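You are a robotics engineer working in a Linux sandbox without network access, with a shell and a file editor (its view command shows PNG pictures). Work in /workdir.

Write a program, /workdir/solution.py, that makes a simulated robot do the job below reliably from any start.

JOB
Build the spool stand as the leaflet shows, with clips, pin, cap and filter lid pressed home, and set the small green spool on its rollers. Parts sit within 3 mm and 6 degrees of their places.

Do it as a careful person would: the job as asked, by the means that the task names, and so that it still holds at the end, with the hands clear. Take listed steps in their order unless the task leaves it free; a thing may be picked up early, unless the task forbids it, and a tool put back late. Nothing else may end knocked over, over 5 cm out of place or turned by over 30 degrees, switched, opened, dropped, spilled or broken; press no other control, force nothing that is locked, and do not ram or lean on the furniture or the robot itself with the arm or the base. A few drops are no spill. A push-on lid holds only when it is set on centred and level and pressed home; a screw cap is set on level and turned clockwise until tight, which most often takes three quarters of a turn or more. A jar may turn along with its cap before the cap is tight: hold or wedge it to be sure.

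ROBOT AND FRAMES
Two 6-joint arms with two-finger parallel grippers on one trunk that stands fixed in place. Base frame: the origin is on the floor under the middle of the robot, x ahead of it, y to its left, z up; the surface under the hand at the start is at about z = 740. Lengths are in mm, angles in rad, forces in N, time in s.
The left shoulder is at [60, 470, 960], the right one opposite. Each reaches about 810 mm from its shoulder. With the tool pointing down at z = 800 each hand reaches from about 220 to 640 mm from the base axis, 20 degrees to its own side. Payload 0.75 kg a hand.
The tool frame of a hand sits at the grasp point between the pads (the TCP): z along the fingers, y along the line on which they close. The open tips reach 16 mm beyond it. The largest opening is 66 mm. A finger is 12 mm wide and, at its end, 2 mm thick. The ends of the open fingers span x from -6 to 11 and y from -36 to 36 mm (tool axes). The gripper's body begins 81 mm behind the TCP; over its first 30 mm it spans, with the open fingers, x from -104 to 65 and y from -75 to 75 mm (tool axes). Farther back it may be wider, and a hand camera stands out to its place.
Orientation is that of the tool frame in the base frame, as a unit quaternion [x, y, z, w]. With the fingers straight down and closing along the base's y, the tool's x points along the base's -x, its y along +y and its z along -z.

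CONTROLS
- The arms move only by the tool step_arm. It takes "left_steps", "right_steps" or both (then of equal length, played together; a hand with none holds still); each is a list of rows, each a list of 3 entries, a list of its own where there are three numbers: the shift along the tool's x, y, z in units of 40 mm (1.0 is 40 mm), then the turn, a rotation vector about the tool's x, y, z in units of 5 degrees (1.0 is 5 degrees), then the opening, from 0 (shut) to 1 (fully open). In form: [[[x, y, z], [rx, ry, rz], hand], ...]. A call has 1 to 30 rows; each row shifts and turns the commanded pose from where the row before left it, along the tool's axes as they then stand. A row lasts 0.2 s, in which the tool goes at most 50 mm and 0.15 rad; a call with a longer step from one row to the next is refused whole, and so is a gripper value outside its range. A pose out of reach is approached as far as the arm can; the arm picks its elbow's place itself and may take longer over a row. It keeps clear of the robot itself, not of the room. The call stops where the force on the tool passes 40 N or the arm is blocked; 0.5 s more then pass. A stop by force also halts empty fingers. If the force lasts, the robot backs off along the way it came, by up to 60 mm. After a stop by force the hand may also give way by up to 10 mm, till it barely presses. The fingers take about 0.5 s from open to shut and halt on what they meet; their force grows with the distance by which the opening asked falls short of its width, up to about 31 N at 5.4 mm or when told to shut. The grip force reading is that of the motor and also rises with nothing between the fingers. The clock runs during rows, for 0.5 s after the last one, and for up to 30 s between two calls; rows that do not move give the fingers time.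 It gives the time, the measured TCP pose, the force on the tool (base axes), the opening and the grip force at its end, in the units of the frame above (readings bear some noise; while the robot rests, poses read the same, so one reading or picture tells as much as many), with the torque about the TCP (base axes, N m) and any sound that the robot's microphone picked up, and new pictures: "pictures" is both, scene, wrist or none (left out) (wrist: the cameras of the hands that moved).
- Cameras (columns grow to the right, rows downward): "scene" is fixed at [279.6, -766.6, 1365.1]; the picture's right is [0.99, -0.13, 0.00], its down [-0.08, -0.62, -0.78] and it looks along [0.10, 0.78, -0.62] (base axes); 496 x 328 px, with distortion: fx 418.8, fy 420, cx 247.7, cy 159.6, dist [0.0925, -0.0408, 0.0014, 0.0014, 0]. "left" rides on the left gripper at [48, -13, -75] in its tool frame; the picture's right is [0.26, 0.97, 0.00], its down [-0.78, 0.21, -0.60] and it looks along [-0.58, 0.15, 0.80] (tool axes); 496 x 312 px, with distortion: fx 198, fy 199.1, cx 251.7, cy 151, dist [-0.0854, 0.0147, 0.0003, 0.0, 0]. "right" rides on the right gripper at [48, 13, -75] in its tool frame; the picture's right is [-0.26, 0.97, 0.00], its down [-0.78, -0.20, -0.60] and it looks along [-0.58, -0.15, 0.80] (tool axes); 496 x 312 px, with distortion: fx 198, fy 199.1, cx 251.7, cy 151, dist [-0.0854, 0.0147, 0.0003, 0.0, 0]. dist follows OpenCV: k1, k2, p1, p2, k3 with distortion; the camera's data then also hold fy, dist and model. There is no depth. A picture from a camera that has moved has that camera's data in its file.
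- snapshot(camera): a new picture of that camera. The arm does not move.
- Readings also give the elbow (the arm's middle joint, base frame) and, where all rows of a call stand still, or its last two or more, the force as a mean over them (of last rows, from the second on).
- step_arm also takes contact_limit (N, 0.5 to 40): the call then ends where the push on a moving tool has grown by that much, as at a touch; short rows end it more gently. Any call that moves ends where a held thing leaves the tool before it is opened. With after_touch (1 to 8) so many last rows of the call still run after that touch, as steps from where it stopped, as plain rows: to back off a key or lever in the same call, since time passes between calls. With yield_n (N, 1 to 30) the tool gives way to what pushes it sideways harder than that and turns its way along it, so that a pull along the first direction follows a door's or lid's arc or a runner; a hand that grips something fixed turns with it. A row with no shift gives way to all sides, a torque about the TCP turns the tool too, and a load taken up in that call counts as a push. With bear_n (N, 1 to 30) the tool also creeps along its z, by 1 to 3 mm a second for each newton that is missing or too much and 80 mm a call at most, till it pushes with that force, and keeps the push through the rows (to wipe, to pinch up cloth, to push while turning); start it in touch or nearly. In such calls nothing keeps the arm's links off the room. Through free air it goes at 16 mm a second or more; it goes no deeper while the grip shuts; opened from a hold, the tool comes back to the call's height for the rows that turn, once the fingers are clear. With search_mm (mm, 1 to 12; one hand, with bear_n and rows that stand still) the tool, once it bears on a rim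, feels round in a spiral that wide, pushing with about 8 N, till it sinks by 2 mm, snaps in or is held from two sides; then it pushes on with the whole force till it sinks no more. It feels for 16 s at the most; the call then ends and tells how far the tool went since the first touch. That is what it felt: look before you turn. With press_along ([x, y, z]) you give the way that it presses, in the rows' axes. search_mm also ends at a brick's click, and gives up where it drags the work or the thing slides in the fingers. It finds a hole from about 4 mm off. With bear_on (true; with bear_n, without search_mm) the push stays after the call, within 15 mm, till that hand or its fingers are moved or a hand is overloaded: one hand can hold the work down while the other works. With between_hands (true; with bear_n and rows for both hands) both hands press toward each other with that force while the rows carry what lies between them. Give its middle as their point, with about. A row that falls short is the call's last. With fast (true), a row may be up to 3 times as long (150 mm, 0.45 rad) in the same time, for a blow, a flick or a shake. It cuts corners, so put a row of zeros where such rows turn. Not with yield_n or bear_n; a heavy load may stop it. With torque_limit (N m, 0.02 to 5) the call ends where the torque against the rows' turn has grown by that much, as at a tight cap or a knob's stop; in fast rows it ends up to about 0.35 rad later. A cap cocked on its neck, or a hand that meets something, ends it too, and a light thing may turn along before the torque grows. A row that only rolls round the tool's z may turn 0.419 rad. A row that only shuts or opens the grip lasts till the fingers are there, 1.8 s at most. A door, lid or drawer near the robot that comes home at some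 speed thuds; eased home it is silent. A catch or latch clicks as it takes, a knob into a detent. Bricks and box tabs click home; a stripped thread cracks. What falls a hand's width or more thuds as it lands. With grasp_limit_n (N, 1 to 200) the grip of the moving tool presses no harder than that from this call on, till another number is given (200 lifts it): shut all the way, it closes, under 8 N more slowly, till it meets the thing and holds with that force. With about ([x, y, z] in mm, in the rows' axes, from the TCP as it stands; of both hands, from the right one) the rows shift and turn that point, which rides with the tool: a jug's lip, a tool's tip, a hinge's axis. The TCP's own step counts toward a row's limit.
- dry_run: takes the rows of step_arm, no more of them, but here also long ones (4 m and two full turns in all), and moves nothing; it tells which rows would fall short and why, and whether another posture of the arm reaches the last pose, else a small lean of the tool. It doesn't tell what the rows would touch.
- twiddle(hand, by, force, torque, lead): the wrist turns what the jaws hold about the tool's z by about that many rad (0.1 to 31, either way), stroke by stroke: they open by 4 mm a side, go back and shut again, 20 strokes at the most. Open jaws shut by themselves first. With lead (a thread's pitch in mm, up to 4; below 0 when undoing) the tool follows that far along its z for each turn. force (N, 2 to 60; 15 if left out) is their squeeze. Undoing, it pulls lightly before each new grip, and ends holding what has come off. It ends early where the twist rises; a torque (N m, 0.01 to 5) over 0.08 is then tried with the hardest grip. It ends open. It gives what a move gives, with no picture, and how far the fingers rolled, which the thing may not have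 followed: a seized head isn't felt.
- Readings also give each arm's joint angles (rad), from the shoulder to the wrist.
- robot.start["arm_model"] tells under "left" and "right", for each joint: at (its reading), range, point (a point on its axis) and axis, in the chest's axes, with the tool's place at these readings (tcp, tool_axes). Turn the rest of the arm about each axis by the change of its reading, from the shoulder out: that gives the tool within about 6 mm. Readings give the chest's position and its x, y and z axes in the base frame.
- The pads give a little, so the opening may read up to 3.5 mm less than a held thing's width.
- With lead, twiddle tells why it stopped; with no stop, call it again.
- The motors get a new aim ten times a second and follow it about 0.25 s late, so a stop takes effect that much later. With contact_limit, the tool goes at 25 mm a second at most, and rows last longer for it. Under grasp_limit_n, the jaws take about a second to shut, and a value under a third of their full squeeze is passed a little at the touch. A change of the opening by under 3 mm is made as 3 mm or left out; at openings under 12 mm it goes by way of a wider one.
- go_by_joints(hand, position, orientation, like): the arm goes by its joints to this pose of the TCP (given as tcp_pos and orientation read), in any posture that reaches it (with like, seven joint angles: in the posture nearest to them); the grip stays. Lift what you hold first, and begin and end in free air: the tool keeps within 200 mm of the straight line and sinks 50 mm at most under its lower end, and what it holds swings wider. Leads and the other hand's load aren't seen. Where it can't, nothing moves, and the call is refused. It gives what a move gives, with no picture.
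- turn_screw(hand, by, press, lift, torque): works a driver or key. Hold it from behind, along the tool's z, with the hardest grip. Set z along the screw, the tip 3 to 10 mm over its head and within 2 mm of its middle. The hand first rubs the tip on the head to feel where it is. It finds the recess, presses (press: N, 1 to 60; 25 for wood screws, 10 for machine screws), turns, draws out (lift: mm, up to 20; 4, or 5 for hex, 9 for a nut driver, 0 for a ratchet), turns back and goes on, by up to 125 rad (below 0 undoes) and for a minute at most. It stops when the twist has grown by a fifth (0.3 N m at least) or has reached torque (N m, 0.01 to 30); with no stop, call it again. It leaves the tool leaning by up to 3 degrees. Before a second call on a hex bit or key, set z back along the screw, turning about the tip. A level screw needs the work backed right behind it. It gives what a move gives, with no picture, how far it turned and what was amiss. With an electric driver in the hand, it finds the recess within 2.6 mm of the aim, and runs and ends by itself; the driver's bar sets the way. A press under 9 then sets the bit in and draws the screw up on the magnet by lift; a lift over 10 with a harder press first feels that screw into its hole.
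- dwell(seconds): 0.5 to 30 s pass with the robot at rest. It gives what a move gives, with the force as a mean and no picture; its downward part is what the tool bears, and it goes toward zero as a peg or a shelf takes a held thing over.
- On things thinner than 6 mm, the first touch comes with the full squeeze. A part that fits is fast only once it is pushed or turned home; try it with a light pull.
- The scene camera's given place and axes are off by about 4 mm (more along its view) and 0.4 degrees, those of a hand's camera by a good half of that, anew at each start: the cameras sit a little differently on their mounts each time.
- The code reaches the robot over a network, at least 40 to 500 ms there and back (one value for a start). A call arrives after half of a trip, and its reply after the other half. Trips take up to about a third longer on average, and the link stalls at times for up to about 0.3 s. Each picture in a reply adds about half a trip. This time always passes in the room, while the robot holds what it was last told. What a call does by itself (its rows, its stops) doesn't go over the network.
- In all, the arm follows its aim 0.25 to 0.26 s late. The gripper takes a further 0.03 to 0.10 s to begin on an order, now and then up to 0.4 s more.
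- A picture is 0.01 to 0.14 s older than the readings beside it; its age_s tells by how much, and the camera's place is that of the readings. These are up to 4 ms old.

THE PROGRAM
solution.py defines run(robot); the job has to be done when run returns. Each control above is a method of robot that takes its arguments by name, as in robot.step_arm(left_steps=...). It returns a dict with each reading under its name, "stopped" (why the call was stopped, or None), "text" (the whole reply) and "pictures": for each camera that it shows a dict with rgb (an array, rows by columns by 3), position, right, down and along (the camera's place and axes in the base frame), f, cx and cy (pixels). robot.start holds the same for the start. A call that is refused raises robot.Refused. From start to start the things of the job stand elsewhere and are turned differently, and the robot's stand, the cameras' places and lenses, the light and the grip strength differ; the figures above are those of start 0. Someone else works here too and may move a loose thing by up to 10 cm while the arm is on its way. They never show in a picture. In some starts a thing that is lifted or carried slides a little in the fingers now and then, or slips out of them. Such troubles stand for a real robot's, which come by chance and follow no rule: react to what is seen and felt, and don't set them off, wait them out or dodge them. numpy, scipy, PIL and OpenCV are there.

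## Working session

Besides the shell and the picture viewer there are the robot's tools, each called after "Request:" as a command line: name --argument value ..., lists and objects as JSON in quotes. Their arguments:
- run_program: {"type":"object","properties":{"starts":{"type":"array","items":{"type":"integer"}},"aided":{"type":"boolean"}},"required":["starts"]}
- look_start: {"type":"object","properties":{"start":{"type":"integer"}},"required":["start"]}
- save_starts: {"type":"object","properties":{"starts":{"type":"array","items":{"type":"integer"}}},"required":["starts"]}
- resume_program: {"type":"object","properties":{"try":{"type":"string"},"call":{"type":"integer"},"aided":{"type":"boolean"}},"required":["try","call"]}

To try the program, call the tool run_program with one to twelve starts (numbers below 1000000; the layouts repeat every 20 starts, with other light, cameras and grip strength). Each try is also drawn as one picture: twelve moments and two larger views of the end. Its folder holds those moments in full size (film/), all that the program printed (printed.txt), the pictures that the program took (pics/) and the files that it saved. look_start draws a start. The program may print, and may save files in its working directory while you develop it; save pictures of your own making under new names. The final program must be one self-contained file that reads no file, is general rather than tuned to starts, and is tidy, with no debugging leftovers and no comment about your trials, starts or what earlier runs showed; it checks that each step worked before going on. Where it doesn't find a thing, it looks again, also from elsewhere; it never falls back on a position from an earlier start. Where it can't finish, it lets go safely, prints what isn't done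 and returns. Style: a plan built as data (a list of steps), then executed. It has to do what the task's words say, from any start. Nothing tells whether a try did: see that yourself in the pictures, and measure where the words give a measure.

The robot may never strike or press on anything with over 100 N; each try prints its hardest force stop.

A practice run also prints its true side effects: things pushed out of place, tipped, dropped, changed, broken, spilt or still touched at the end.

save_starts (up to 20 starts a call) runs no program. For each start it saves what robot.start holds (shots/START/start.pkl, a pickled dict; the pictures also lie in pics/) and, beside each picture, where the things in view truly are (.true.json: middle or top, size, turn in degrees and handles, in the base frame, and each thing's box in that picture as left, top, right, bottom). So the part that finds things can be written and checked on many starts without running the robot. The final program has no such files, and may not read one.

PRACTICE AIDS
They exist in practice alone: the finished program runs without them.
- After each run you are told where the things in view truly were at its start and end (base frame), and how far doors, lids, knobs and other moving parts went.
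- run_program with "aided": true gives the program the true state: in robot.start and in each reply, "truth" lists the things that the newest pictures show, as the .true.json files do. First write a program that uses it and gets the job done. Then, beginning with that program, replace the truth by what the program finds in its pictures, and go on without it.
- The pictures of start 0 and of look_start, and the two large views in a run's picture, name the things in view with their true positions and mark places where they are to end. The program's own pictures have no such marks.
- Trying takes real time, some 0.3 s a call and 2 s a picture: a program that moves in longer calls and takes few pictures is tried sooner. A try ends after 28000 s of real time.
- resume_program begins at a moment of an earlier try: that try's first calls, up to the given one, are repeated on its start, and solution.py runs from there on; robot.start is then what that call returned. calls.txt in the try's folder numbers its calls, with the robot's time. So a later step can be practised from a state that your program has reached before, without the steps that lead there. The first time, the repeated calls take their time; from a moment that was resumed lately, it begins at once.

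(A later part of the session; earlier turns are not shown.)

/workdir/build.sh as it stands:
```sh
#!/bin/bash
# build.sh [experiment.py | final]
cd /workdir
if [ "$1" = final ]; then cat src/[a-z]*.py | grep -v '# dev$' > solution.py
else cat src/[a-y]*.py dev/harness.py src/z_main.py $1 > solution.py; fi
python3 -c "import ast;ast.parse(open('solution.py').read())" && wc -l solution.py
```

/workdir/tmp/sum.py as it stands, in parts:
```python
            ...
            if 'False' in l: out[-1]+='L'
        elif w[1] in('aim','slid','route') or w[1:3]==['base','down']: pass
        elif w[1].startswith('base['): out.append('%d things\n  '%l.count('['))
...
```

```bash
cd /workdir; for s in 59 44; do echo "## $s"; sed -n '/== spool/,$p' runs/034_start$s/printed.txt | grep -vE 'found|^$|hover True|around True|shut|load|unseen' | awk '/watch/{if(w++%4)next}1' | cut -c1-70; done
```

```text
## 59
112 == spool on the rollers left price 6 lean 0/0
120 watch True -60 6 1.00
121 seat 0.00 0.93 [-6.9 3.2 32.4 | 1.4 0.4 -1.3]
123 seat 0.00 0.96 [2.9 0.9 16.0 | -0.2 0.0 0.6]
128 try 2.5 [0.1 -0.5 0.8 | -0.2 -0.1 0.1] [ 10.9 -18.4  -1.6] 
132 left True 0.91 [-2.4 -2.0 1.9 | -0.2 0.2 0.2] 
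spool on the rollers, attempt 1: the part sits off its middle
132 == spool on the rollers right price 3 lean 0/0
142 watch True 60 7 0.96
142 seat 0.00 0.92 [-0.7 -3.0 35.3 | -0.9 0.2 -0.1]
143 seat 1.00 [-0.6 0.5 9.7 | -0.5 0.2 -0.0]
146 try 2.5 [-0.6 -0.0 1.0 | 0.1 -0.2 -0.1] [2.  1.9 1.2] 
150 left True 1.00 [-1.4 -0.6 0.6 | -0.0 0.1 -0.3] 
The spool stand is built and the spool is on its rollers.
152 == spool on the rollers right price 3 lean 0/0
161 seat 0.00 0.89 [-1.9 -3.1 31.4 | -0.7 0.5 -0.4]
163 seat 0.00 0.79 [-1.1 -1.4 12.6 | -0.2 0.1 -0.0]
165 try 2.5 [-0.3 0.7 1.0 | 0.1 0.0 -0.0] [ 3.8  5.3 -3.4] 
169 left True 0.99 [-1.0 1.5 0.7 | 0.0 0.1 -0.2] 
170 TRUE y 1.1 z 851 yaw 0
171 watch False -30 49 0.00
173 EST left False [0.0 0.0 0.0 | 0.0 0.0 0.0]
173 == spool on the rollers right price 3 lean 0/0
182 seat 0.00 0.89 [-1.6 -3.5 26.8 | -1.1 0.6 0.1]
184 seat 0.00 0.84 [-0.9 -1.1 12.1 | -0.1 0.0 -0.2]
187 try 2.5 [-0.2 -0.1 0.4 | -0.0 -0.0 -0.0] [-2.3 -4.8 -2.5] 
191 left True 0.99 [-0.5 -0.0 0.7 | -0.0 0.1 -0.0] 
192 TRUE y -0.9 z 851 yaw 1
193 watch False -30 49 0.00
195 EST left False [0.0 0.0 0.0 | 0.0 0.0 0.0]
195 == spool on the rollers right price 3 lean 0/0
206 seat 0.00 0.92 [-2.1 -3.0 33.8 | -1.1 0.5 0.2]
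207 seat 1.00 [-2.0 -0.7 7.2 | -0.3 0.2 0.1]
211 try 2.5 [0.5 1.0 0.4 | 0.2 -0.2 0.1] [-1.3 -0.6  0.6] 
215 left True 1.00 [-0.8 1.4 0.5 | -0.0 0.1 0.1] 
216 TRUE y 1.1 z 851 yaw 1
219 EST left False [0.0 0.0 0.0 | 0.0 0.0 0.0]
.
## 44
113 == spool on the rollers left price 9 lean 0/15
120 watch True 15 -3 1.00
121 seat 0.00 0.93 [-2.5 2.9 30.6 | 1.0 0.4 0.1]
123 seat 0.00 0.95 [0.6 0.6 12.4 | 0.0 0.2 0.5]
128 try 2.5 [0.4 0.6 -0.5 | -0.2 0.1 0.2] [-4.1  4.5 -0.6] 
132 left True 0.91 [-1.0 0.6 -0.6 | -0.2 0.1 -0.0] 
The spool stand is built and the spool is on its rollers.
134 == spool on the rollers left price 9 lean 0/15
145 watch True 15 -3 0.99
145 seat 0.00 0.94 [-0.1 2.1 24.6 | 0.9 -0.1 0.8]
147 seat 0.00 0.94 [-1.1 -1.2 15.9 | 0.1 -0.1 -0.1]
152 try 2.5 [0.4 0.4 -0.4 | -0.2 -0.1 0.2] [ 5.  -5.4  2.5] 
156 left True 0.96 [-0.9 1.0 -0.3 | -0.1 0.1 0.3] 
157 TRUE y 0.9 z 851 yaw 0
158 EST right True [0.6 0.9 -0.2 | -0.2 -0.0 0.3]
160 EST left True [-0.2 1.4 -0.5 | -0.1 -0.0 -0.0]
160 == spool on the rollers left price 9 lean 0/15
171 watch True 15 -3 1.00
171 seat 0.00 0.96 [2.1 2.3 28.7 | 0.4 -0.4 0.7]
173 seat 0.00 0.94 [0.4 -0.5 16.7 | -0.1 0.0 0.2]
177 try 2.5 [-0.7 -1.3 0.2 | -0.3 0.2 -0.1] [ 2.3 -3.4  2.1] 
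181 left True 0.96 [-0.6 0.6 -0.2 | -0.1 0.0 0.3] 
182 TRUE y 0.9 z 851 yaw 0
183 EST right True [0.6 0.8 -0.0 | -0.2 -0.0 0.3]
185 EST left True [-0.3 1.3 -0.3 | 0.2 -0.0 0.1]
185 == spool on the rollers left price 9 lean 0/15
196 watch True 15 -3 1.00
196 seat 0.00 0.95 [-1.7 2.0 22.2 | 1.4 0.2 0.7]
198 seat 0.00 0.90 [-1.0 -0.4 12.3 | 0.3 -0.1 0.2]
202 try 2.5 [1.0 0.1 4.5 | -0.1 -0.3 0.1] [0.5 0.  0.8] 
203 try 2.5 [-0.0 0.5 0.2 | 0.3 0.1 -0.3] [-11.9  11.3  -3. ] 
207 left True 0.95 [-0.6 -0.3 -0.2 | -0.1 0.0 0.1] 
208 TRUE y -0.3 z 851 yaw 0
209 EST right True [0.5 -0.7 -0.0 | -0.1 -0.0 0.4]
211 EST left True [-0.4 -0.6 -0.8 | -0.7 0.0 0.0]
.
```

```bash
cd /workdir; ./build.sh
```

```text
2147 solution.py
```

Request:
run_program --starts '[60,61,62,63,64,65,66,67,68,69,70,71]' --aided true

```text
start 60: the program ran to its end; ended at 720 s after 285 calls; force stops 0; side effects: none; picture: runs/035_start60/film.png
truly, at the start (base frame, mm): spool stand base middle [432.0, 56.0, 750.0], turned 91.0 degrees; side cheek middle [369.0, 394.0, 770.0], turned -84.0 degrees; spool roller middle [399.0, 308.0, 758.0], turned -84.0 degrees; side cheek middle [429.0, 400.0, 770.0], turned -84.0 degrees; spool roller middle [405.0, 253.0, 758.0], turned -84.0 degrees; filter pot middle [434.0, -185.0, 761.0], turned -75.0 degrees; filter wad middle [452.0, -253.0, 759.0], turned -75.0 degrees; guide pulley middle [524.0, -234.0, 751.0], turned -75.0 degrees; small green spool middle [519.0, 357.0, 814.0], turned -84.0 degrees; axle clip middle [360.0, -199.0, 756.0], turned -75.0 degrees; axle clip middle [374.0, -252.0, 756.0], turned -75.0 degrees; axle clip middle [388.0, -305.0, 756.0], turned -75.0 degrees; axle clip middle [402.0, -358.0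, 756.0], turned -75.0 degrees; filter lid middle [471.0, -325.0, 752.0], turned -75.0 degrees; pin cap middle [543.0, -306.0, 751.0], turned -75.0 degrees; spool stand fittings tray middle [459.0, -261.0, 748.0], turned -75.0 degrees
truly, at the end (base frame, mm): spool stand base middle [372.0, -24.0, 750.0], turned -36.0 degrees; side cheek middle [314.0, -24.0, 772.0], turned -36.0 degrees; side cheek middle [353.0, 32.0, 772.0], turned 144.0 degrees; spool roller middle [364.0, -19.0, 780.0], turned 144.0 degrees; filter pot middle [414.0, -54.0, 763.0], turned -66.0 degrees; guide pulley middle [453.0, -82.0, 767.0], turned -133.0 degrees; small green spool middle [334.0, 5.0, 851.0], turned -36.0 degrees; axle clip middle [323.0, 54.0, 798.0], turned 143.0 degrees; axle clip middle [384.0, 9.0, 798.0], turned 144.0 degrees; axle clip middle [283.0, -2.0, 798.0], turned -36.0 degrees; axle clip middle [344.0, -46.0, 798.0], turned -36.0 degrees; filter lid middle [414.0, -54.0, 782.0], turned -48.0 degrees; pin cap middle [454.0, -82.0, 783.0], turned -87.0 degrees; spool stand parts tray middle [460.0, 349.0, 746.0], turned -84.0 degrees; spool stand fittings tray middle [455.0, -263.0, 748.0], turned -76.0 degrees

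start 61: the program ran to its end; ended at 708 s after 345 calls; force stops 0; side effects: none; picture: runs/035_start61/film.png
truly, at the start (base frame, mm): spool stand base middle [476.0, 100.0, 750.0], turned -74.0 degrees; side cheek middle [331.0, 474.0, 770.0], turned -85.0 degrees; spool roller middle [359.0, 387.0, 758.0], turned -85.0 degrees; side cheek middle [391.0, 479.0, 770.0], turned -85.0 degrees; spool roller middle [364.0, 332.0, 758.0], turned -85.0 degrees; filter pot middle [389.0, -148.0, 761.0], turned -75.0 degrees; filter wad middle [407.0, -215.0, 759.0], turned -75.0 degrees; guide pulley middle [480.0, -195.0, 751.0], turned -75.0 degrees; small green spool middle [481.0, 434.0, 814.0], turned -85.0 degrees; axle clip middle [315.0, -163.0, 756.0], turned -75.0 degrees; axle clip middle [330.0, -216.0, 756.0], turned -75.0 degrees; axle clip middle [344.0, -269.0, 756.0], turned -75.0 degrees; axle clip middle [359.0, -322.0, 756.0], turned -75.0 degrees; filter lid middle [427.0, -287.0, 752.0], turned -75.0 degrees; pulley pin middle [461.0, -128.0, 764.0], turned -75.0 degrees; pin cap middle [500.0, -267.0, 751.0], turned -75.0 degrees
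truly, at the end (base frame, mm): spool stand base middle [359.0, 15.0, 750.0], turned -31.0 degrees; side cheek middle [301.0, 11.0, 772.0], turned -31.0 degrees; filter pot middle [403.0, -11.0, 763.0], turned -60.0 degrees; guide pulley middle [445.0, -37.0, 767.0], turned -107.0 degrees; small green spool middle [319.0, 41.0, 851.0], turned -31.0 degrees; axle clip middle [269.0, 30.0, 798.0], turned -31.0 degrees; axle clip middle [333.0, -9.0, 798.0], turned -32.0 degrees; filter lid middle [403.0, -11.0, 782.0], turned -60.0 degrees; pin cap middle [444.0, -37.0, 784.0], turned -43.0 degrees; spool stand parts tray middle [421.0, 428.0, 746.0], turned -85.0 degrees; spool stand fittings tray middle [412.0, -227.0, 748.0], turned -75.0 degrees

start 62: the program ran to its end; ended at 543 s after 265 calls; force stops 0; side effects: none; picture: runs/035_start62/film.png
truly, at the start (base frame, mm): spool stand base middle [427.0, 53.0, 750.0], turned 108.0 degrees; side cheek middle [290.0, 416.0, 770.0], turned -85.0 degrees; spool roller middle [317.0, 329.0, 758.0], turned -85.0 degrees; side cheek middle [350.0, 421.0, 770.0], turned -85.0 degrees; spool roller middle [322.0, 274.0, 758.0], turned -85.0 degrees; filter pot middle [350.0, -186.0, 761.0], turned -94.0 degrees; filter wad middle [346.0, -256.0, 759.0], turned -94.0 degrees; guide pulley middle [420.0, -261.0, 751.0], turned -94.0 degrees; small green spool middle [439.0, 375.0, 814.0], turned -85.0 degrees; axle clip middle [275.0, -176.0, 756.0], turned -94.0 degrees; axle clip middle [272.0, -231.0, 756.0], turned -94.0 degrees; axle clip middle [268.0, -286.0, 756.0], turned -94.0 degrees; axle clip middle [265.0, -341.0, 756.0], turned -94.0 degrees; filter lid middle [341.0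, -331.0, 752.0], turned -94.0 degrees; pulley pin middle [425.0, -191.0, 764.0], turned -94.0 degrees; pin cap middle [416.0, -336.0, 751.0], turned -94.0 degrees
truly, at the end (base frame, mm): spool stand base middle [324.0, -3.0, 750.0], turned -18.0 degrees; side cheek middle [268.0, -21.0, 772.0], turned -18.0 degrees; spool roller middle [242.0, 24.0, 780.0], turned -18.0 degrees; filter pot middle [374.0, -18.0, 763.0], turned -70.0 degrees; guide pulley middle [420.0, -33.0, 767.0], turned -92.0 degrees; small green spool middle [279.0, 14.0, 851.0], turned -18.0 degrees; axle clip middle [305.0, -33.0, 798.0], turned 161.0 degrees; axle clip middle [232.0, -10.0, 798.0], turned 162.0 degrees; filter lid middle [374.0, -18.0, 782.0], turned -66.0 degrees; pin cap middle [420.0, -33.0, 783.0], turned -71.0 degrees; spool stand parts tray middle [379.0, 369.0, 746.0], turned -86.0 degrees; spool stand fittings tray middle [350.0, -268.0, 748.0], turned -93.0 degrees

start 63: the program ran to its end; ended at 700 s after 314 calls; force stops 0; side effects: none; picture: runs/035_start63/film.png
truly, at the start (base frame, mm): spool stand base middle [486.0, 37.0, 750.0], turned 67.0 degrees; side cheek middle [345.0, 430.0, 770.0], turned -87.0 degrees; spool roller middle [369.0, 342.0, 758.0], turned -87.0 degrees; side cheek middle [405.0, 433.0, 770.0], turned -87.0 degrees; spool roller middle [372.0, 287.0, 758.0], turned -87.0 degrees; filter pot middle [432.0, -185.0, 761.0], turned -80.0 degrees; filter wad middle [444.0, -254.0, 759.0], turned -80.0 degrees; guide pulley middle [518.0, -242.0, 751.0], turned -80.0 degrees; small green spool middle [492.0, 383.0, 814.0], turned -87.0 degrees; axle clip middle [357.0, -193.0, 756.0], turned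 -80.0 degrees; axle clip middle [366.0, -247.0, 756.0], turned -80.0 degrees; axle clip middle [375.0, -301.0, 756.0], turned -80.0 degrees; axle clip middle [385.0, -356.0, 756.0], turned -80.0 degrees; filter lid middle [456.0, -328.0, 752.0], turned -80.0 degrees; pulley pin middle [506.0, -173.0, 764.0], turned -80.0 degrees; pin cap middle [530.0, -316.0, 751.0], turned -80.0 degrees
truly, at the end (base frame, mm): spool stand base middle [409.0, -26.0, 750.0], turned -29.0 degrees; side cheek middle [351.0, -33.0, 772.0], turned -29.0 degrees; spool roller middle [401.0, -23.0, 780.0], turned 151.0 degrees; filter pot middle [455.0, -51.0, 763.0], turned -75.0 degrees; guide pulley middle [497.0, -76.0, 767.0], turned 56.0 degrees; small green spool middle [368.0, -4.0, 851.0], turned -29.0 degrees; axle clip middle [385.0, -52.0, 798.0], turned 152.0 degrees; axle clip middle [318.0, -15.0, 798.0], turned 151.0 degrees; filter lid middle [455.0, -51.0, 782.0], turned -51.0 degrees; pin cap middle [497.0, -76.0, 783.0], turned -72.0 degrees; spool stand parts tray middle [433.0, 379.0, 746.0], turned -87.0 degrees; spool stand fittings tray middle [451.0, -265.0, 748.0], turned -81.0 degrees

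start 64: the program ran to its end; ended at 662 s after 337 calls; force stops 0; side effects: none; picture: runs/035_start64/film.png
truly, at the start (base frame, mm): spool stand base middle [482.0, -9.0, 750.0], turned 106.0 degrees; side cheek middle [381.0, 361.0, 770.0], turned -93.0 degrees; spool roller middle [396.0, 271.0, 758.0], turned -93.0 degrees; side cheek middle [441.0, 358.0, 770.0], turned -93.0 degrees; spool roller middle [393.0, 216.0, 758.0], turned -93.0 degrees; filter pot middle [456.0, -255.0, 761.0], turned -98.0 degrees; filter wad middle [446.0, -325.0, 759.0], turned -98.0 degrees; guide pulley middle [520.0, -335.0, 751.0], turned -98.0 degrees; small green spool middle [523.0, 299.0, 814.0], turned -93.0 degrees; axle clip middle [383.0, -239.0, 756.0], turned -98.0 degrees; axle clip middle [375.0, -294.0, 756.0], turned -98.0 degrees; axle clip middle [367.0, -348.0, 756.0], turned -98.0 degrees; axle clip middle [359.0, -403.0, 756.0], turned -98.0 degrees; filter lid middle [435.0, -399.0, 752.0], turned -98.0 degrees; pulley pin middle [530.0, -266.0, 764.0], turned -98.0 degrees; pin cap middle [509.0, -410.0, 751.0], turned -98.0 degrees
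truly, at the end (base frame, mm): spool stand base middle [364.0, -48.0, 750.0], turned -90.0 degrees; side cheek middle [398.0, 0.0, 772.0], turned -90.0 degrees; side cheek middle [330.0, 0.0, 772.0], turned 90.0 degrees; spool roller middle [365.0, -39.0, 780.0], turned -90.0 degrees; filter pot middle [364.0, -100.0, 763.0], turned -63.0 degrees; guide pulley middle [363.0, -149.0, 767.0], turned -52.0 degrees; small green spool middle [364.0, 0.0, 851.0], turned -90.0 degrees; axle clip middle [330.0, 38.0, 798.0], turned -91.0 degrees; axle clip middle [398.0, -38.0, 798.0], turned -91.0 degrees; axle clip middle [330.0, -38.0, 798.0], turned -91.0 degrees; filter lid middle [364.0, -100.0, 782.0], turned -53.0 degrees; pin cap middle [363.0, -149.0, 783.0], turned -52.0 degrees; spool stand fittings tray middle [446.0, -336.0, 748.0], turned -98.0 degrees; spool stand parts tray middle [463.0, 302.0, 746.0], turned -93.0 degrees

start 65: the program ran to its end; ended at 696 s after 305 calls; force stops 0; side effects: none; picture: runs/035_start65/film.png
truly, at the start (base frame, mm): spool stand base middle [409.0, 137.0, 750.0], turned -95.0 degrees; side cheek middle [311.0, 520.0, 770.0], turned -86.0 degrees; spool roller middle [337.0, 432.0, 758.0], turned -86.0 degrees; side cheek middle [371.0, 524.0, 770.0], turned -86.0 degrees; spool roller middle [341.0, 378.0, 758.0], turned -86.0 degrees; filter pot middle [420.0, -88.0, 761.0], turned -87.0 degrees; filter wad middle [424.0, -158.0, 759.0], turned -87.0 degrees; guide pulley middle [498.0, -154.0, 751.0], turned -87.0 degrees; small green spool middle [460.0, 476.0, 814.0], turned -86.0 degrees; axle clip middle [345.0, -87.0, 756.0], turned -87.0 degrees; axle clip middle [348.0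, -142.0, 756.0], turned -87.0 degrees; axle clip middle [350.0, -197.0, 756.0], turned -87.0 degrees; axle clip middle [353.0, -252.0, 756.0], turned -87.0 degrees; filter lid middle [427.0, -233.0, 752.0], turned -87.0 degrees; pulley pin middle [495.0, -84.0, 764.0], turned -87.0 degrees; pin cap middle [502.0, -229.0, 751.0], turned -87.0 degrees
truly, at the end (base frame, mm): spool stand base middle [372.0, 30.0, 750.0], turned -6.0 degrees; side cheek middle [328.0, 69.0, 772.0], turned 174.0 degrees; filter pot middle [424.0, 26.0, 763.0], turned -81.0 degrees; guide pulley middle [472.0, 20.0, 767.0], turned -98.0 degrees; small green spool middle [325.0, 33.0, 851.0], turned -6.0 degrees; axle clip middle [366.0, 65.0, 798.0], turned -6.0 degrees; axle clip middle [290.0, 72.0, 798.0], turned -5.0 degrees; axle clip middle [359.0, -2.0, 798.0], turned 173.0 degrees; axle clip middle [284.0, 5.0, 798.0], turned 174.0 degrees; filter lid middle [424.0, 26.0, 782.0], turned -58.0 degrees; pin cap middle [472.0, 20.0, 784.0], turned -54.0 degrees; spool stand parts tray middle [400.0, 471.0, 746.0], turned -86.0 degrees; spool stand fittings tray middle [425.0, -165.0, 748.0], turned -86.0 degrees

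start 66: the program ran to its end; ended at 698 s after 289 calls; force stops 0; side effects: none; picture: runs/035_start66/film.png
truly, at the start (base frame, mm): spool stand base middle [450.0, 57.0, 750.0], turned 21.0 degrees; side cheek middle [401.0, 399.0, 770.0], turned -88.0 degrees; spool roller middle [425.0, 311.0, 758.0], turned -88.0 degrees; side cheek middle [461.0, 401.0, 770.0], turned -88.0 degrees; spool roller middle [426.0, 256.0, 758.0], turned -88.0 degrees; filter pot middle [486.0, -136.0, 761.0], turned -96.0 degrees; filter wad middle [478.0, -206.0, 759.0], turned -96.0 degrees; guide pulley middle [553.0, -213.0, 751.0], turned -96.0 degrees; small green spool middle [548.0, 351.0, 814.0], turned -88.0 degrees; axle clip middle [411.0, -123.0, 756.0], turned -96.0 degrees; axle clip middle [406.0, -178.0, 756.0], turned -96.0 degrees; axle clip middle [400.0, -233.0, 756.0], turned -96.0 degrees; axle clip middle [394.0, -287.0, 756.0], turned -96.0 degrees; filter lid middle [471.0, -280.0, 752.0], turned -96.0 degrees; pulley pin middle [560.0, -144.0, 764.0], turned -96.0 degrees; pin cap middle [545.0, -288.0, 751.0], turned -96.0 degrees
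truly, at the end (base frame, mm): spool stand base middle [422.0, 2.0, 750.0], turned -20.0 degrees; side cheek middle [366.0, -13.0, 772.0], turned -20.0 degrees; spool roller middle [341.0, 32.0, 780.0], turned -21.0 degrees; spool roller middle [413.0, 5.0, 780.0], turned 159.0 degrees; filter pot middle [471.0, -16.0, 763.0], turned -90.0 degrees; guide pulley middle [516.0, -33.0, 767.0], turned -89.0 degrees; small green spool middle [378.0, 21.0, 851.0], turned -21.0 degrees; axle clip middle [401.0, -27.0, 798.0], turned 157.0 degrees; axle clip middle [330.0, 0.0, 798.0], turned 159.0 degrees; filter lid middle [471.0, -16.0, 782.0], turned -67.0 degrees; pin cap middle [516.0, -33.0, 783.0], turned -78.0 degrees; spool stand parts tray middle [489.0, 347.0, 746.0], turned -88.0 degrees; spool stand fittings tray middle [476.0, -209.0, 748.0], turned -94.0 degrees

start 67: the program ran to its end; ended at 600 s after 248 calls; force stops 0; side effects: none; picture: runs/035_start67/film.png
truly, at the start (base frame, mm): spool stand base middle [428.0, -7.0, 750.0], turned 112.0 degrees; side cheek middle [311.0, 330.0, 770.0], turned -78.0 degrees; spool roller middle [349.0, 247.0, 758.0], turned -78.0 degrees; side cheek middle [369.0, 342.0, 770.0], turned -78.0 degrees; spool roller middle [361.0, 193.0, 758.0], turned -78.0 degrees; filter pot middle [410.0, -217.0, 761.0], turned -83.0 degrees; filter wad middle [419.0, -287.0, 759.0], turned -83.0 degrees; guide pulley middle [494.0, -277.0, 751.0], turned -83.0 degrees; small green spool middle [464.0, 308.0, 814.0], turned -78.0 degrees; axle clip middle [335.0, -222.0, 756.0], turned -83.0 degrees; axle clip middle [342.0, -277.0, 756.0], turned -83.0 degrees; axle clip middle [350.0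, -331.0, 756.0], turned -83.0 degrees; axle clip middle [357.0, -386.0, 756.0], turned -83.0 degrees; filter lid middle [429.0, -361.0, 752.0], turned -83.0 degrees; pulley pin middle [485.0, -208.0, 764.0], turned -83.0 degrees; pin cap middle [504.0, -351.0, 751.0], turned -83.0 degrees
truly, at the end (base frame, mm): spool stand base middle [382.0, -31.0, 750.0], turned -12.0 degrees; side cheek middle [329.0, -54.0, 772.0], turned 168.0 degrees; spool roller middle [299.0, -13.0, 780.0], turned -12.0 degrees; side cheek middle [343.0, 12.0, 772.0], turned 168.0 degrees; spool roller middle [373.0, -29.0, 780.0], turned 168.0 degrees; filter pot middle [432.0, -42.0, 763.0], turned -76.0 degrees; filter wad middle [433.0, -42.0, 771.0], turned -76.0 degrees; small green spool middle [464.0, 308.0, 814.0], turned -78.0 degrees; axle clip middle [380.0, 4.0, 798.0], turned 168.0 degrees; axle clip middle [306.0, 20.0, 798.0], turned 169.0 degrees; axle clip middle [366.0, -62.0, 798.0], turned 169.0 degrees; axle clip middle [292.0, -46.0, 798.0], turned 168.0 degrees; filter lid middle [428.0, -362.0, 752.0], turned -82.0 degrees; pin cap middle [502.0, -352.0, 751.0], turned -82.0 degrees; spool stand fittings tray middle [424.0, -297.0, 748.0], turned -82.0 degrees; spool stand parts tray middle [405.0, 294.0, 746.0], turned -78.0 degrees

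start 68: the program ran to its end; ended at 1983 s after 1100 calls; force stops 0; side effects: none; picture: runs/035_start68/film.png
truly, at the start (base frame, mm): spool stand base middle [447.0, 13.0, 750.0], turned 153.0 degrees; side cheek middle [361.0, 335.0, 770.0], turned -80.0 degrees; spool roller middle [396.0, 251.0, 758.0], turned -80.0 degrees; side cheek middle [420.0, 346.0, 770.0], turned -80.0 degrees; spool roller middle [406.0, 197.0, 758.0], turned -80.0 degrees; filter pot middle [433.0, -193.0, 761.0], turned -82.0 degrees; filter wad middle [442.0, -263.0, 759.0], turned -82.0 degrees; guide pulley middle [517.0, -253.0, 751.0], turned -82.0 degrees; small green spool middle [513.0, 309.0, 814.0], turned -80.0 degrees; axle clip middle [358.0, -198.0, 756.0], turned -82.0 degrees; axle clip middle [365.0, -253.0, 756.0], turned -82.0 degrees; axle clip middle [373.0, -307.0, 756.0], turned -82.0 degrees; axle clip middle [380.0, -362.0, 756.0], turned -82.0 degrees; filter lid middle [452.0, -337.0, 752.0], turned -82.0 degrees; pulley pin middle [507.0, -183.0, 764.0], turned -82.0 degrees; pin cap middle [527.0, -327.0, 751.0], turned -82.0 degrees
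truly, at the end (base frame, mm): spool stand base middle [414.0, -18.0, 750.0], turned -34.0 degrees; side cheek middle [355.0, -20.0, 772.0], turned -34.0 degrees; spool roller middle [342.0, 29.0, 780.0], turned -34.0 degrees; side cheek middle [393.0, 36.0, 772.0], turned 146.0 degrees; spool roller middle [406.0, -14.0, 780.0], turned 146.0 degrees; filter pot middle [456.0, -47.0, 763.0], turned -85.0 degrees; guide pulley middle [497.0, -75.0, 767.0], turned 31.0 degrees; small green spool middle [499.0, 169.0, 773.0], turned -26.0 degrees; axle clip middle [387.0, -41.0, 798.0], turned 145.0 degrees; axle clip middle [324.0, 2.0, 798.0], turned -34.0 degrees; axle clip middle [361.0, 57.0, 798.0], turned -34.0 degrees; axle clip middle [424.0, 14.0, 799.0], turned -34.0 degrees; filter lid middle [456.0, -47.0, 782.0], turned -49.0 degrees; pin cap middle [497.0, -75.0, 783.0], turned -35.0 degrees; spool stand parts tray middle [455.0, 298.0, 746.0], turned -80.0 degrees; spool stand fittings tray middle [448.0, -273.0, 748.0], turned -82.0 degrees

start 69: the program ran to its end; ended at 705 s after 343 calls; force stops 0; side effects: none; picture: runs/035_start69/film.png
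truly, at the start (base frame, mm): spool stand base middle [422.0, 25.0, 750.0], turned 23.0 degrees; side cheek middle [312.0, 371.0, 770.0], turned -88.0 degrees; spool roller middle [334.0, 282.0, 758.0], turned -88.0 degrees; side cheek middle [372.0, 372.0, 770.0], turned -88.0 degrees; spool roller middle [336.0, 227.0, 758.0], turned -88.0 degrees; filter pot middle [395.0, -167.0, 761.0], turned -92.0 degrees; filter wad middle [393.0, -237.0, 759.0], turned -92.0 degrees; guide pulley middle [468.0, -239.0, 751.0], turned -92.0 degrees; small green spool middle [458.0, 321.0, 814.0], turned -88.0 degrees; axle clip middle [320.0, -159.0, 756.0], turned -92.0 degrees; axle clip middle [318.0, -214.0, 756.0], turned -92.0 degrees; axle clip middle [317.0, -269.0, 756.0], turned -92.0 degrees; axle clip middle [315.0, -324.0, 756.0], turned -92.0 degrees; filter lid middle [390.0, -312.0, 752.0], turned -92.0 degrees; pulley pin middle [470.0, -169.0, 764.0], turned -92.0 degrees; pin cap middle [465.0, -314.0, 751.0], turned -92.0 degrees
truly, at the end (base frame, mm): spool stand base middle [391.0, -16.0, 750.0], turned -22.0 degrees; side cheek middle [334.0, -29.0, 772.0], turned -22.0 degrees; spool roller middle [383.0, -12.0, 780.0], turned 158.0 degrees; filter pot middle [439.0, -36.0, 763.0], turned -69.0 degrees; guide pulley middle [484.0, -54.0, 767.0], turned 43.0 degrees; small green spool middle [348.0, 3.0, 851.0], turned -22.0 degrees; axle clip middle [369.0, -44.0, 798.0], turned 158.0 degrees; axle clip middle [299.0, -15.0, 798.0], turned 157.0 degrees; filter lid middle [439.0, -36.0, 782.0], turned -49.0 degrees; pin cap middle [485.0, -54.0, 783.0], turned -76.0 degrees; spool stand parts tray middle [398.0, 319.0, 746.0], turned -88.0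 degrees; spool stand fittings tray middle [394.0, -249.0, 748.0], turned -92.0 degrees

start 70: the program ran to its end; ended at 864 s after 421 calls; force stops 0; side effects: none; picture: runs/035_start70/film.png
truly, at the start (base frame, mm): spool stand base middle [416.0, 19.0, 750.0], turned 26.0 degrees; side cheek middle [348.0, 370.0, 770.0], turned -95.0 degrees; spool roller middle [359.0, 280.0, 758.0], turned -95.0 degrees; side cheek middle [407.0, 364.0, 770.0], turned -95.0 degrees; spool roller middle [354.0, 225.0, 758.0], turned -95.0 degrees; filter pot middle [394.0, -228.0, 761.0], turned -77.0 degrees; filter wad middle [410.0, -296.0, 759.0], turned -77.0 degrees; guide pulley middle [483.0, -279.0, 751.0], turned -77.0 degrees; small green spool middle [487.0, 303.0, 814.0], turned -95.0 degrees; axle clip middle [320.0, -240.0, 756.0], turned -77.0 degrees; axle clip middle [333.0, -294.0, 756.0], turned -77.0 degrees; axle clip middle [345.0, -347.0, 756.0], turned -77.0 degrees; axle clip middle [358.0, -401.0, 756.0], turned -77.0 degrees; filter lid middle [428.0, -369.0, 752.0], turned -77.0 degrees; pulley pin middle [467.0, -211.0, 764.0], turned -77.0 degrees; pin cap middle [501.0, -352.0, 751.0], turned -77.0 degrees
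truly, at the end (base frame, mm): spool stand base middle [374.0, -36.0, 750.0], turned -14.0 degrees; side cheek middle [319.0, -58.0, 772.0], turned 166.0 degrees; side cheek middle [335.0, 8.0, 772.0], turned 166.0 degrees; spool roller middle [364.0, -35.0, 780.0], turned 166.0 degrees; filter pot middle [423.0, -49.0, 763.0], turned -75.0 degrees; guide pulley middle [471.0, -61.0, 767.0], turned -70.0 degrees; small green spool middle [327.0, -25.0, 851.0], turned -14.0 degrees; axle clip middle [372.0, -1.0, 798.0], turned 166.0 degrees; axle clip middle [299.0, 17.0, 798.0], turned 166.0 degrees; axle clip middle [356.0, -67.0, 798.0], turned 166.0 degrees; axle clip middle [282.0, -49.0, 798.0], turned -14.0 degrees; filter lid middle [423.0, -49.0, 782.0], turned -51.0 degrees; pin cap middle [471.0, -61.0, 783.0], turned -50.0 degrees; spool stand fittings tray middle [417.0, -305.0, 748.0], turned -76.0 degrees; spool stand parts tray middle [427.0, 307.0, 746.0], turned -95.0 degrees

start 71: the program ran to its end; ended at 694 s after 321 calls; force stops 0; side effects: none; picture: runs/035_start71/film.png
truly, at the start (base frame, mm): spool stand base middle [473.0, 44.0, 750.0], turned -91.0 degrees; side cheek middle [366.0, 410.0, 770.0], turned -95.0 degrees; spool roller middle [379.0, 319.0, 758.0], turned -95.0 degrees; side cheek middle [426.0, 405.0, 770.0], turned -95.0 degrees; spool roller middle [374.0, 265.0, 758.0], turned -95.0 degrees; filter pot middle [446.0, -149.0, 761.0], turned -87.0 degrees; filter wad middle [450.0, -219.0, 759.0], turned -87.0 degrees; guide pulley middle [525.0, -215.0, 751.0], turned -87.0 degrees; small green spool middle [506.0, 345.0, 814.0], turned -95.0 degrees; axle clip middle [371.0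, -148.0, 756.0], turned -87.0 degrees; axle clip middle [374.0, -203.0, 756.0], turned -87.0 degrees; axle clip middle [377.0, -258.0, 756.0], turned -87.0 degrees; axle clip middle [379.0, -313.0, 756.0], turned -87.0 degrees; filter lid middle [454.0, -294.0, 752.0], turned -87.0 degrees; pulley pin middle [521.0, -146.0, 764.0], turned -87.0 degrees; pin cap middle [529.0, -290.0, 751.0], turned -87.0 degrees
truly, at the end (base frame, mm): spool stand base middle [421.0, 8.0, 750.0], turned -32.0 degrees; side cheek middle [363.0, 5.0, 772.0], turned -32.0 degrees; filter pot middle [464.0, -19.0, 763.0], turned -76.0 degrees; guide pulley middle [506.0, -46.0, 767.0], turned -52.0 degrees; small green spool middle [382.0, 36.0, 851.0], turned -32.0 degrees; axle clip middle [395.0, -15.0, 798.0], turned 146.0 degrees; axle clip middle [331.0, 25.0, 798.0], turned -33.0 degrees; filter lid middle [464.0, -19.0, 782.0], turned -54.0 degrees; pin cap middle [506.0, -46.0, 784.0], turned -63.0 degrees; spool stand parts tray middle [446.0, 348.0, 746.0], turned -95.0 degrees; spool stand fittings tray middle [456.0, -229.0, 748.0], turned -87.0 degrees
```

```bash
cd /workdir; sed -i "s/elif w\[1\] in('aim','slid','route')/elif w[1] in('aim','slid','route','watch')/" tmp/sum.py; python3 tmp/sum.py 035 | grep -vE '^\s*$|things|base unseen|is built' | cut -c1-700
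```

```text
## 035_start60
   35:cheek(l2,0/0).tttt 50:cheek(l6,5/5).ttt 65:roller(l4,0/0).tttt 80:roller(l6,0/0).tttt 94:clip(r29,0/0).t.ttpp 113:clip(r27,0/0).ttppp 131:clip(r22,0/0).ttppp 146:clip(r23,0/0).ttpp 162:filter(r18,0/0).ttt.tt 179:wad(r64,0/0).ttt 193:lid(r11,0/0).tp 206:pin(r41,0/0).tsppTppp 233:pulley(r47,0/0).ts 246:cap(r19,0/0).tpp 262:spool(l2,0/0) 
  ?01.tt 
## 035_start61
   32:cheek(l3,0/0).tt.tt.ttttt.tttt 64:cheek(l7,10/10).ttt 78:roller(l2,0/0).ttt 93:roller(l6,0/0).tttt 107:clip(l56,30/30).ttpp 122:clip(r66,5/5*).tpp 137:clip(r22,0/0).ttt.tttpp 157:clip(r22,0/0).tt.ttppp 176:filter(r20,0/0).tt 188:wad(r66,0/0).tt.ttt 205:lid(r13,0/0).ts.<1,-1,9>ts.<1,-1,9>ts.<1,-2,9>ts.<1,-2,9>tsppTp 252:pin(r44,0/0).tsppTpp 277:pulley(r50,0/0).ttt 293:cap(r22,0/0).tt.ttp 310:spool(l3,0/0) 
  ?01.?01t?01.?01t 
## 035_start62
   34:cheek(l3,0/0).ttt 49:cheek(l8,10/10).tt.ttt 69:roller(l2,0/0).tttt 86:roller(l5,0/0).tttt 102:clip(r22,0/0)?10.tpp 116:clip(r22,0/0).ttpppp.ttpp 139:clip(r21,0/0).tpp 153:clip(r22,0/0).ttp 167:filter(r18,0/0).tt 179:wad(r64,0/0).ttt 192:lid(r11,0/0).ts 204:pin(r42,0/0).tsp 219:pulley(r47,0/0).ttt 234:cap(r20,0/0).tpp 248:spool(l3,0/0).t 
## 035_start63
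   34:cheek(l6,5/5).ttt 49:cheek(l7,0/0).<-7,7,-17> 
   ! 57 reseat inf -> 4
  .<-7,8,-17>ttttt.<-7,8,-17>tttt.<-7,8,-17>ttttt.<-8,8,-17>t?0.<-8,8,-17>ttttt.<-8,8,-17>ttt 100:roller(l7,0/10).tttt 116:roller(l6,0/0).tttt 131:clip(r64,5/5*).tpp 147:clip(r63,5/5*).tpp 162:clip(r22,0/0).tpp 175:clip(r22,0/0).ttpp 189:filter(r23,0/0).tt 202:wad(r67,5/5).ttt 215:lid(r13,5/5).tp 227:pin(r50,0/0).tsppTppp 252:pulley(r55,0/0).ts.ttt 272:cap(r28,5/5)..tpp 288:spool(l6,5/5) 
  ?01.?01t 
## 035_start64
   49:cheek(l6,5/5).tttt?0.<-3,0,-6>ttt.ttt?0.ttt 84:cheek(l6,5/5) 
  .tttt 104:roller(l6,0/10).tttttt.t.ttttt 132:roller(l5,0/0).tttt 147:clip(r34,5/5)A.tt.tpp 165:clip(r24,0/0).tpp 179:clip(r21,0/0).<-2,0,-8>tt.<-2,0,-8>tt..tp 201:clip(r21,0/0).ttpp 217:filter(r18,0/0).tt 231:wad(r64,0/0).ttt 244:lid(r10,0/0).ts 256:pin(r41,0/0).ttppTpp 282:pulley(r46,0/0).ttt 295:cap(r18,0/0).tt.tt.tpp 317:spool(l6,5/5). 
## 035_start65
   30:cheek(l4,0/0).ttt 44:cheek(l8,10/10).ttt 58:roller(l2,0/0).tttt 72:roller(l8,5/5).tttt 86:clip(l41,15/15).ttpppp.ttpp 108:clip(r29,0/0).ttpppp 127:clip(r21,0/0).ttpp 142:clip(r22,0/0).ttppp 157:filter(r33,10/10).tt 170:wad(r72,15/15).tt 182:lid(r18,15/15).ts 194:pin(r67,15/15).tsppTpp 219:pulley(r74,15/15).ts.ts.<0,-2,16> 
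   !pulley on the pin, attempt 1: the part has shifted in the fingers
   243:pulley(r74,15/15).ts.ts.ts 267:cap(r41,15/15).tp 284:spool(l4,0/0) 
  ?01.?01t 
## 035_start66
   33:cheek(l5,0/0).tttt 48:cheek(l6,5/5).ttt.?0tttt 72:roller(l5,0/5).tttt 86:roller(l5,0/0).tttt 101:clip(r72,10/10*).tppp 118:clip(r66,10/10*).ttpp 135:clip(r21,0/0).ttppp 150:clip(r21,0/0).tt.ttt.ttpppp 175:filter(r32,10/10).tt 187:wad(r72,15/15)A.ttt 200:lid(r18,15/15).ts 213:pin(r64,15/15).tsppTppp 240:pulley(r72,15/15).ts 252:cap(r38,15/15).<3,0,6>ttp 270:spool(l4,0/0).tt 
## 035_start67
   33:cheek(l9,10/10).<22,4,-0>t.<32,4,7>ttttt 52:cheek(l10,10/10).ttt 68:roller(l7,0/10).tttt 85:roller(l4,0/0).tttt 99:clip(r23,0/0).ttpp 114:clip(r22,0/0).tt.ttppp 133:clip(r22,0/0).tt.ttpppp 155:clip(r22,0/0).ttpp 170:filter(r19,0/0).ttt 183:wad(r64,0/0) 
   !185 spot True
   !wad in the pot, attempt 1: the part is not as it was
   186:wad(r64,0/0).tt 
   !221 recalibrated 0.94
   !lid on the pot, attempt 1: the part is nowhere to be seen
   !Giving up: the part is nowhere to be seen. Not done: lid on the pot, pin in its hole, pulley on the pin, cap on the pin, spool on the rollers.
## 035_start68
   63:cheek(l5,5/5).<4,6,1>t.<4,6,2>tt.<4,6,2>t.<8,8,6>ttttt 91:cheek(l7,0/0).ttt 105:roller(l7,0/10).tttt 119:roller(l5,0/0).tttt 134:clip(r67,10/10*).ttpppp.tpppp.ttpppp.ttpppp.tpppp.tpppp.tpppp.tt.ttpppp.ttpppp.ttpppp.tpppp.tpppp.tpppp.ttpppp.ttpppp.ttpppp.tttpppp.t.ttpppp.ttpppp.ttpppp 304:clip(r68,10/10*).tpp 317:clip(r22,0/0).ttpppp.tt.ttppp 346:clip(r22,0/0).ttppp 361:filter(r24,5/5).tt 373:wad(r67,5/5).ttt 387:lid(r14,5/5).tpp 400:pin(r50,0/0).tsppTpppp 428:pulley(r56,0/0).ts.ts 448:cap(r27,5/5).tp 463:spool(l5,5/5) 
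  ?00.<1,8,2>t.<1,8,1>t?01.<1,8,-1>?01t?01.<1,8,-1>t?01.<1,8,-1>t.<1,8,-1>t?01.<1,8,-1>t?01.<1,8,-1>?01t?01.<1,8,-1>t?01.<1,8,-1>t?0.<1,8,-1>?0t?01.<1,8,-1>?01t?01.<1,8,-1>?01tt?01.<1,8,-1>tt?01.<1,8,-1>t.<1,8,-1>?01t?01.<1,8,-1>?01t?01.<1,8,-2>?01t?01.<1,8,-2>tt?01.<1,8,-2>?01t.<1,8,-2>t?01.<1,8,-2>tt.<1,8,-2>?01t 
   !spool on the rollers, attempt 1: the part sits off its middle
   705:spool(l4,5/5) 
  ?01.?01t?01.?01t?01.?01t?01.?01t?01.?01t?01.?01t?01.?01t?01.?01tt?01.?01t?01.?01t?01.?01t?01.?01t?01.?01t?01.?01tt?01.?01t?01.?01t?01.?01t?01.?01t?01.?01t?01.?01t?01.?01t?01.?01t?01.?01t?01.?01t 
   !spool on the rollers, attempt 2: the part does not go home
   1020:spool(l4,5/5) 
   !1026 spot False
  H 
   !1029 forget spool [375.8   5.4 875.3]
   !spool on the rollers, attempt 3: the part is not as it was
   !1080 recalibrated 0.92
   !spool on the rollers, attempt 4: the part is nowhere to be seen
   !Giving up: the part is nowhere to be seen. Not done: spool on the rollers.
## 035_start69
   31:cheek(l5,0/0).tt.tt.ttttt 55:cheek(l8,0/0).tt.tttt 75:roller(l6,0/5).t.tttt 93:roller(l5,0/0).tttt 109:clip(r33,5/5).ttpp 124:clip(r26,0/0).tpppp.<3,-1,7>tpppp.<3,-2,7>tppp 153:clip(r22,0/0).tt.tt.tt.tt.<-4,2,-2>tt.<-4,2,-2>tt.<-4,2,-2>ttpp 192:clip(r22,0/0).tt.tt.ttpp 215:filter(r22,0/0).t.tt 232:wad(r67,5/5).ttt 248:lid(r13,5/5).tspp 262:pin(r50,0/0).ts.<-2,1,-6>tsp 283:pulley(r56,0/0) 
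   !pulley on the pin, attempt 1: the part is not as it was
   286:pulley(r56,0/0) 
   !pulley on the pin, attempt 2: the part is not as it was
   287:pulley(r55,0/0).ts 300:cap(r27,5/5).tt.tt.tpp 323:spool(l4,0/0) 
  ?01.t 
## 035_start70
   32:cheek(l9,5/5).ttt 48:cheek(l8,0/0).ttt 63:roller(l6,0/10).tttt 79:roller(l5,0/0).ttt.<-0,-1,-11>.<-0,-1,-11>tttt 99:clip(r22,0/0).tpp 113:clip(r22,0/0).ttpp 128:clip(r22,0/0).ttpp 143:clip(r23,0/0).ttppp 161:filter(r18,0/0).ttt 174:wad(r64,0/0).tt 186:lid(r11,0/0).ts 198:pin(r45,0/0).ttpp 215:pulley(r51,0/0).ttt 230:cap(r23,0/0).tpp 243:spool(l6,5/5) 
  ?00.?00tt?01.?01t?01.?01tt?01.?01t?01.?01t?01.?01tt?01.?01t?01.?01tt?01.?01t?01.?01t?01.?01t?01.?01tt?01.?01t?01.?01t 
## 035_start71
   31:cheek(l3,0/0).tttt 46:cheek(l5,5/5).ttt 60:roller(l5,0/5).tttt 74:roller(l6,0/0).tttt 91:clip(l61,35/35).tpp 107:clip(r69,15/15*).ttpppp.<3,-1,8>t.<3,-1,8>ttpp 134:clip(r21,0/0) 
   !clip over an axle, attempt 1: the part is not as it was
   135:clip(r22,0/0).ttppp 151:clip(r22,0/0).tpp 165:filter(r30,10/10).t.tt.t.ttt 188:wad(r71,10/10).tt 203:lid(r17,10/10).ts.<3,2,7>tpp 225:pin(r58,10/10).ts.ts.tspp 254:pulley(r65,10/10).ts.<3,1,9>.<3,1,9>ttt 279:cap(r33,10/10).tt.ttpp 300:spool(l3,0/0) 
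  ?01.t 
```

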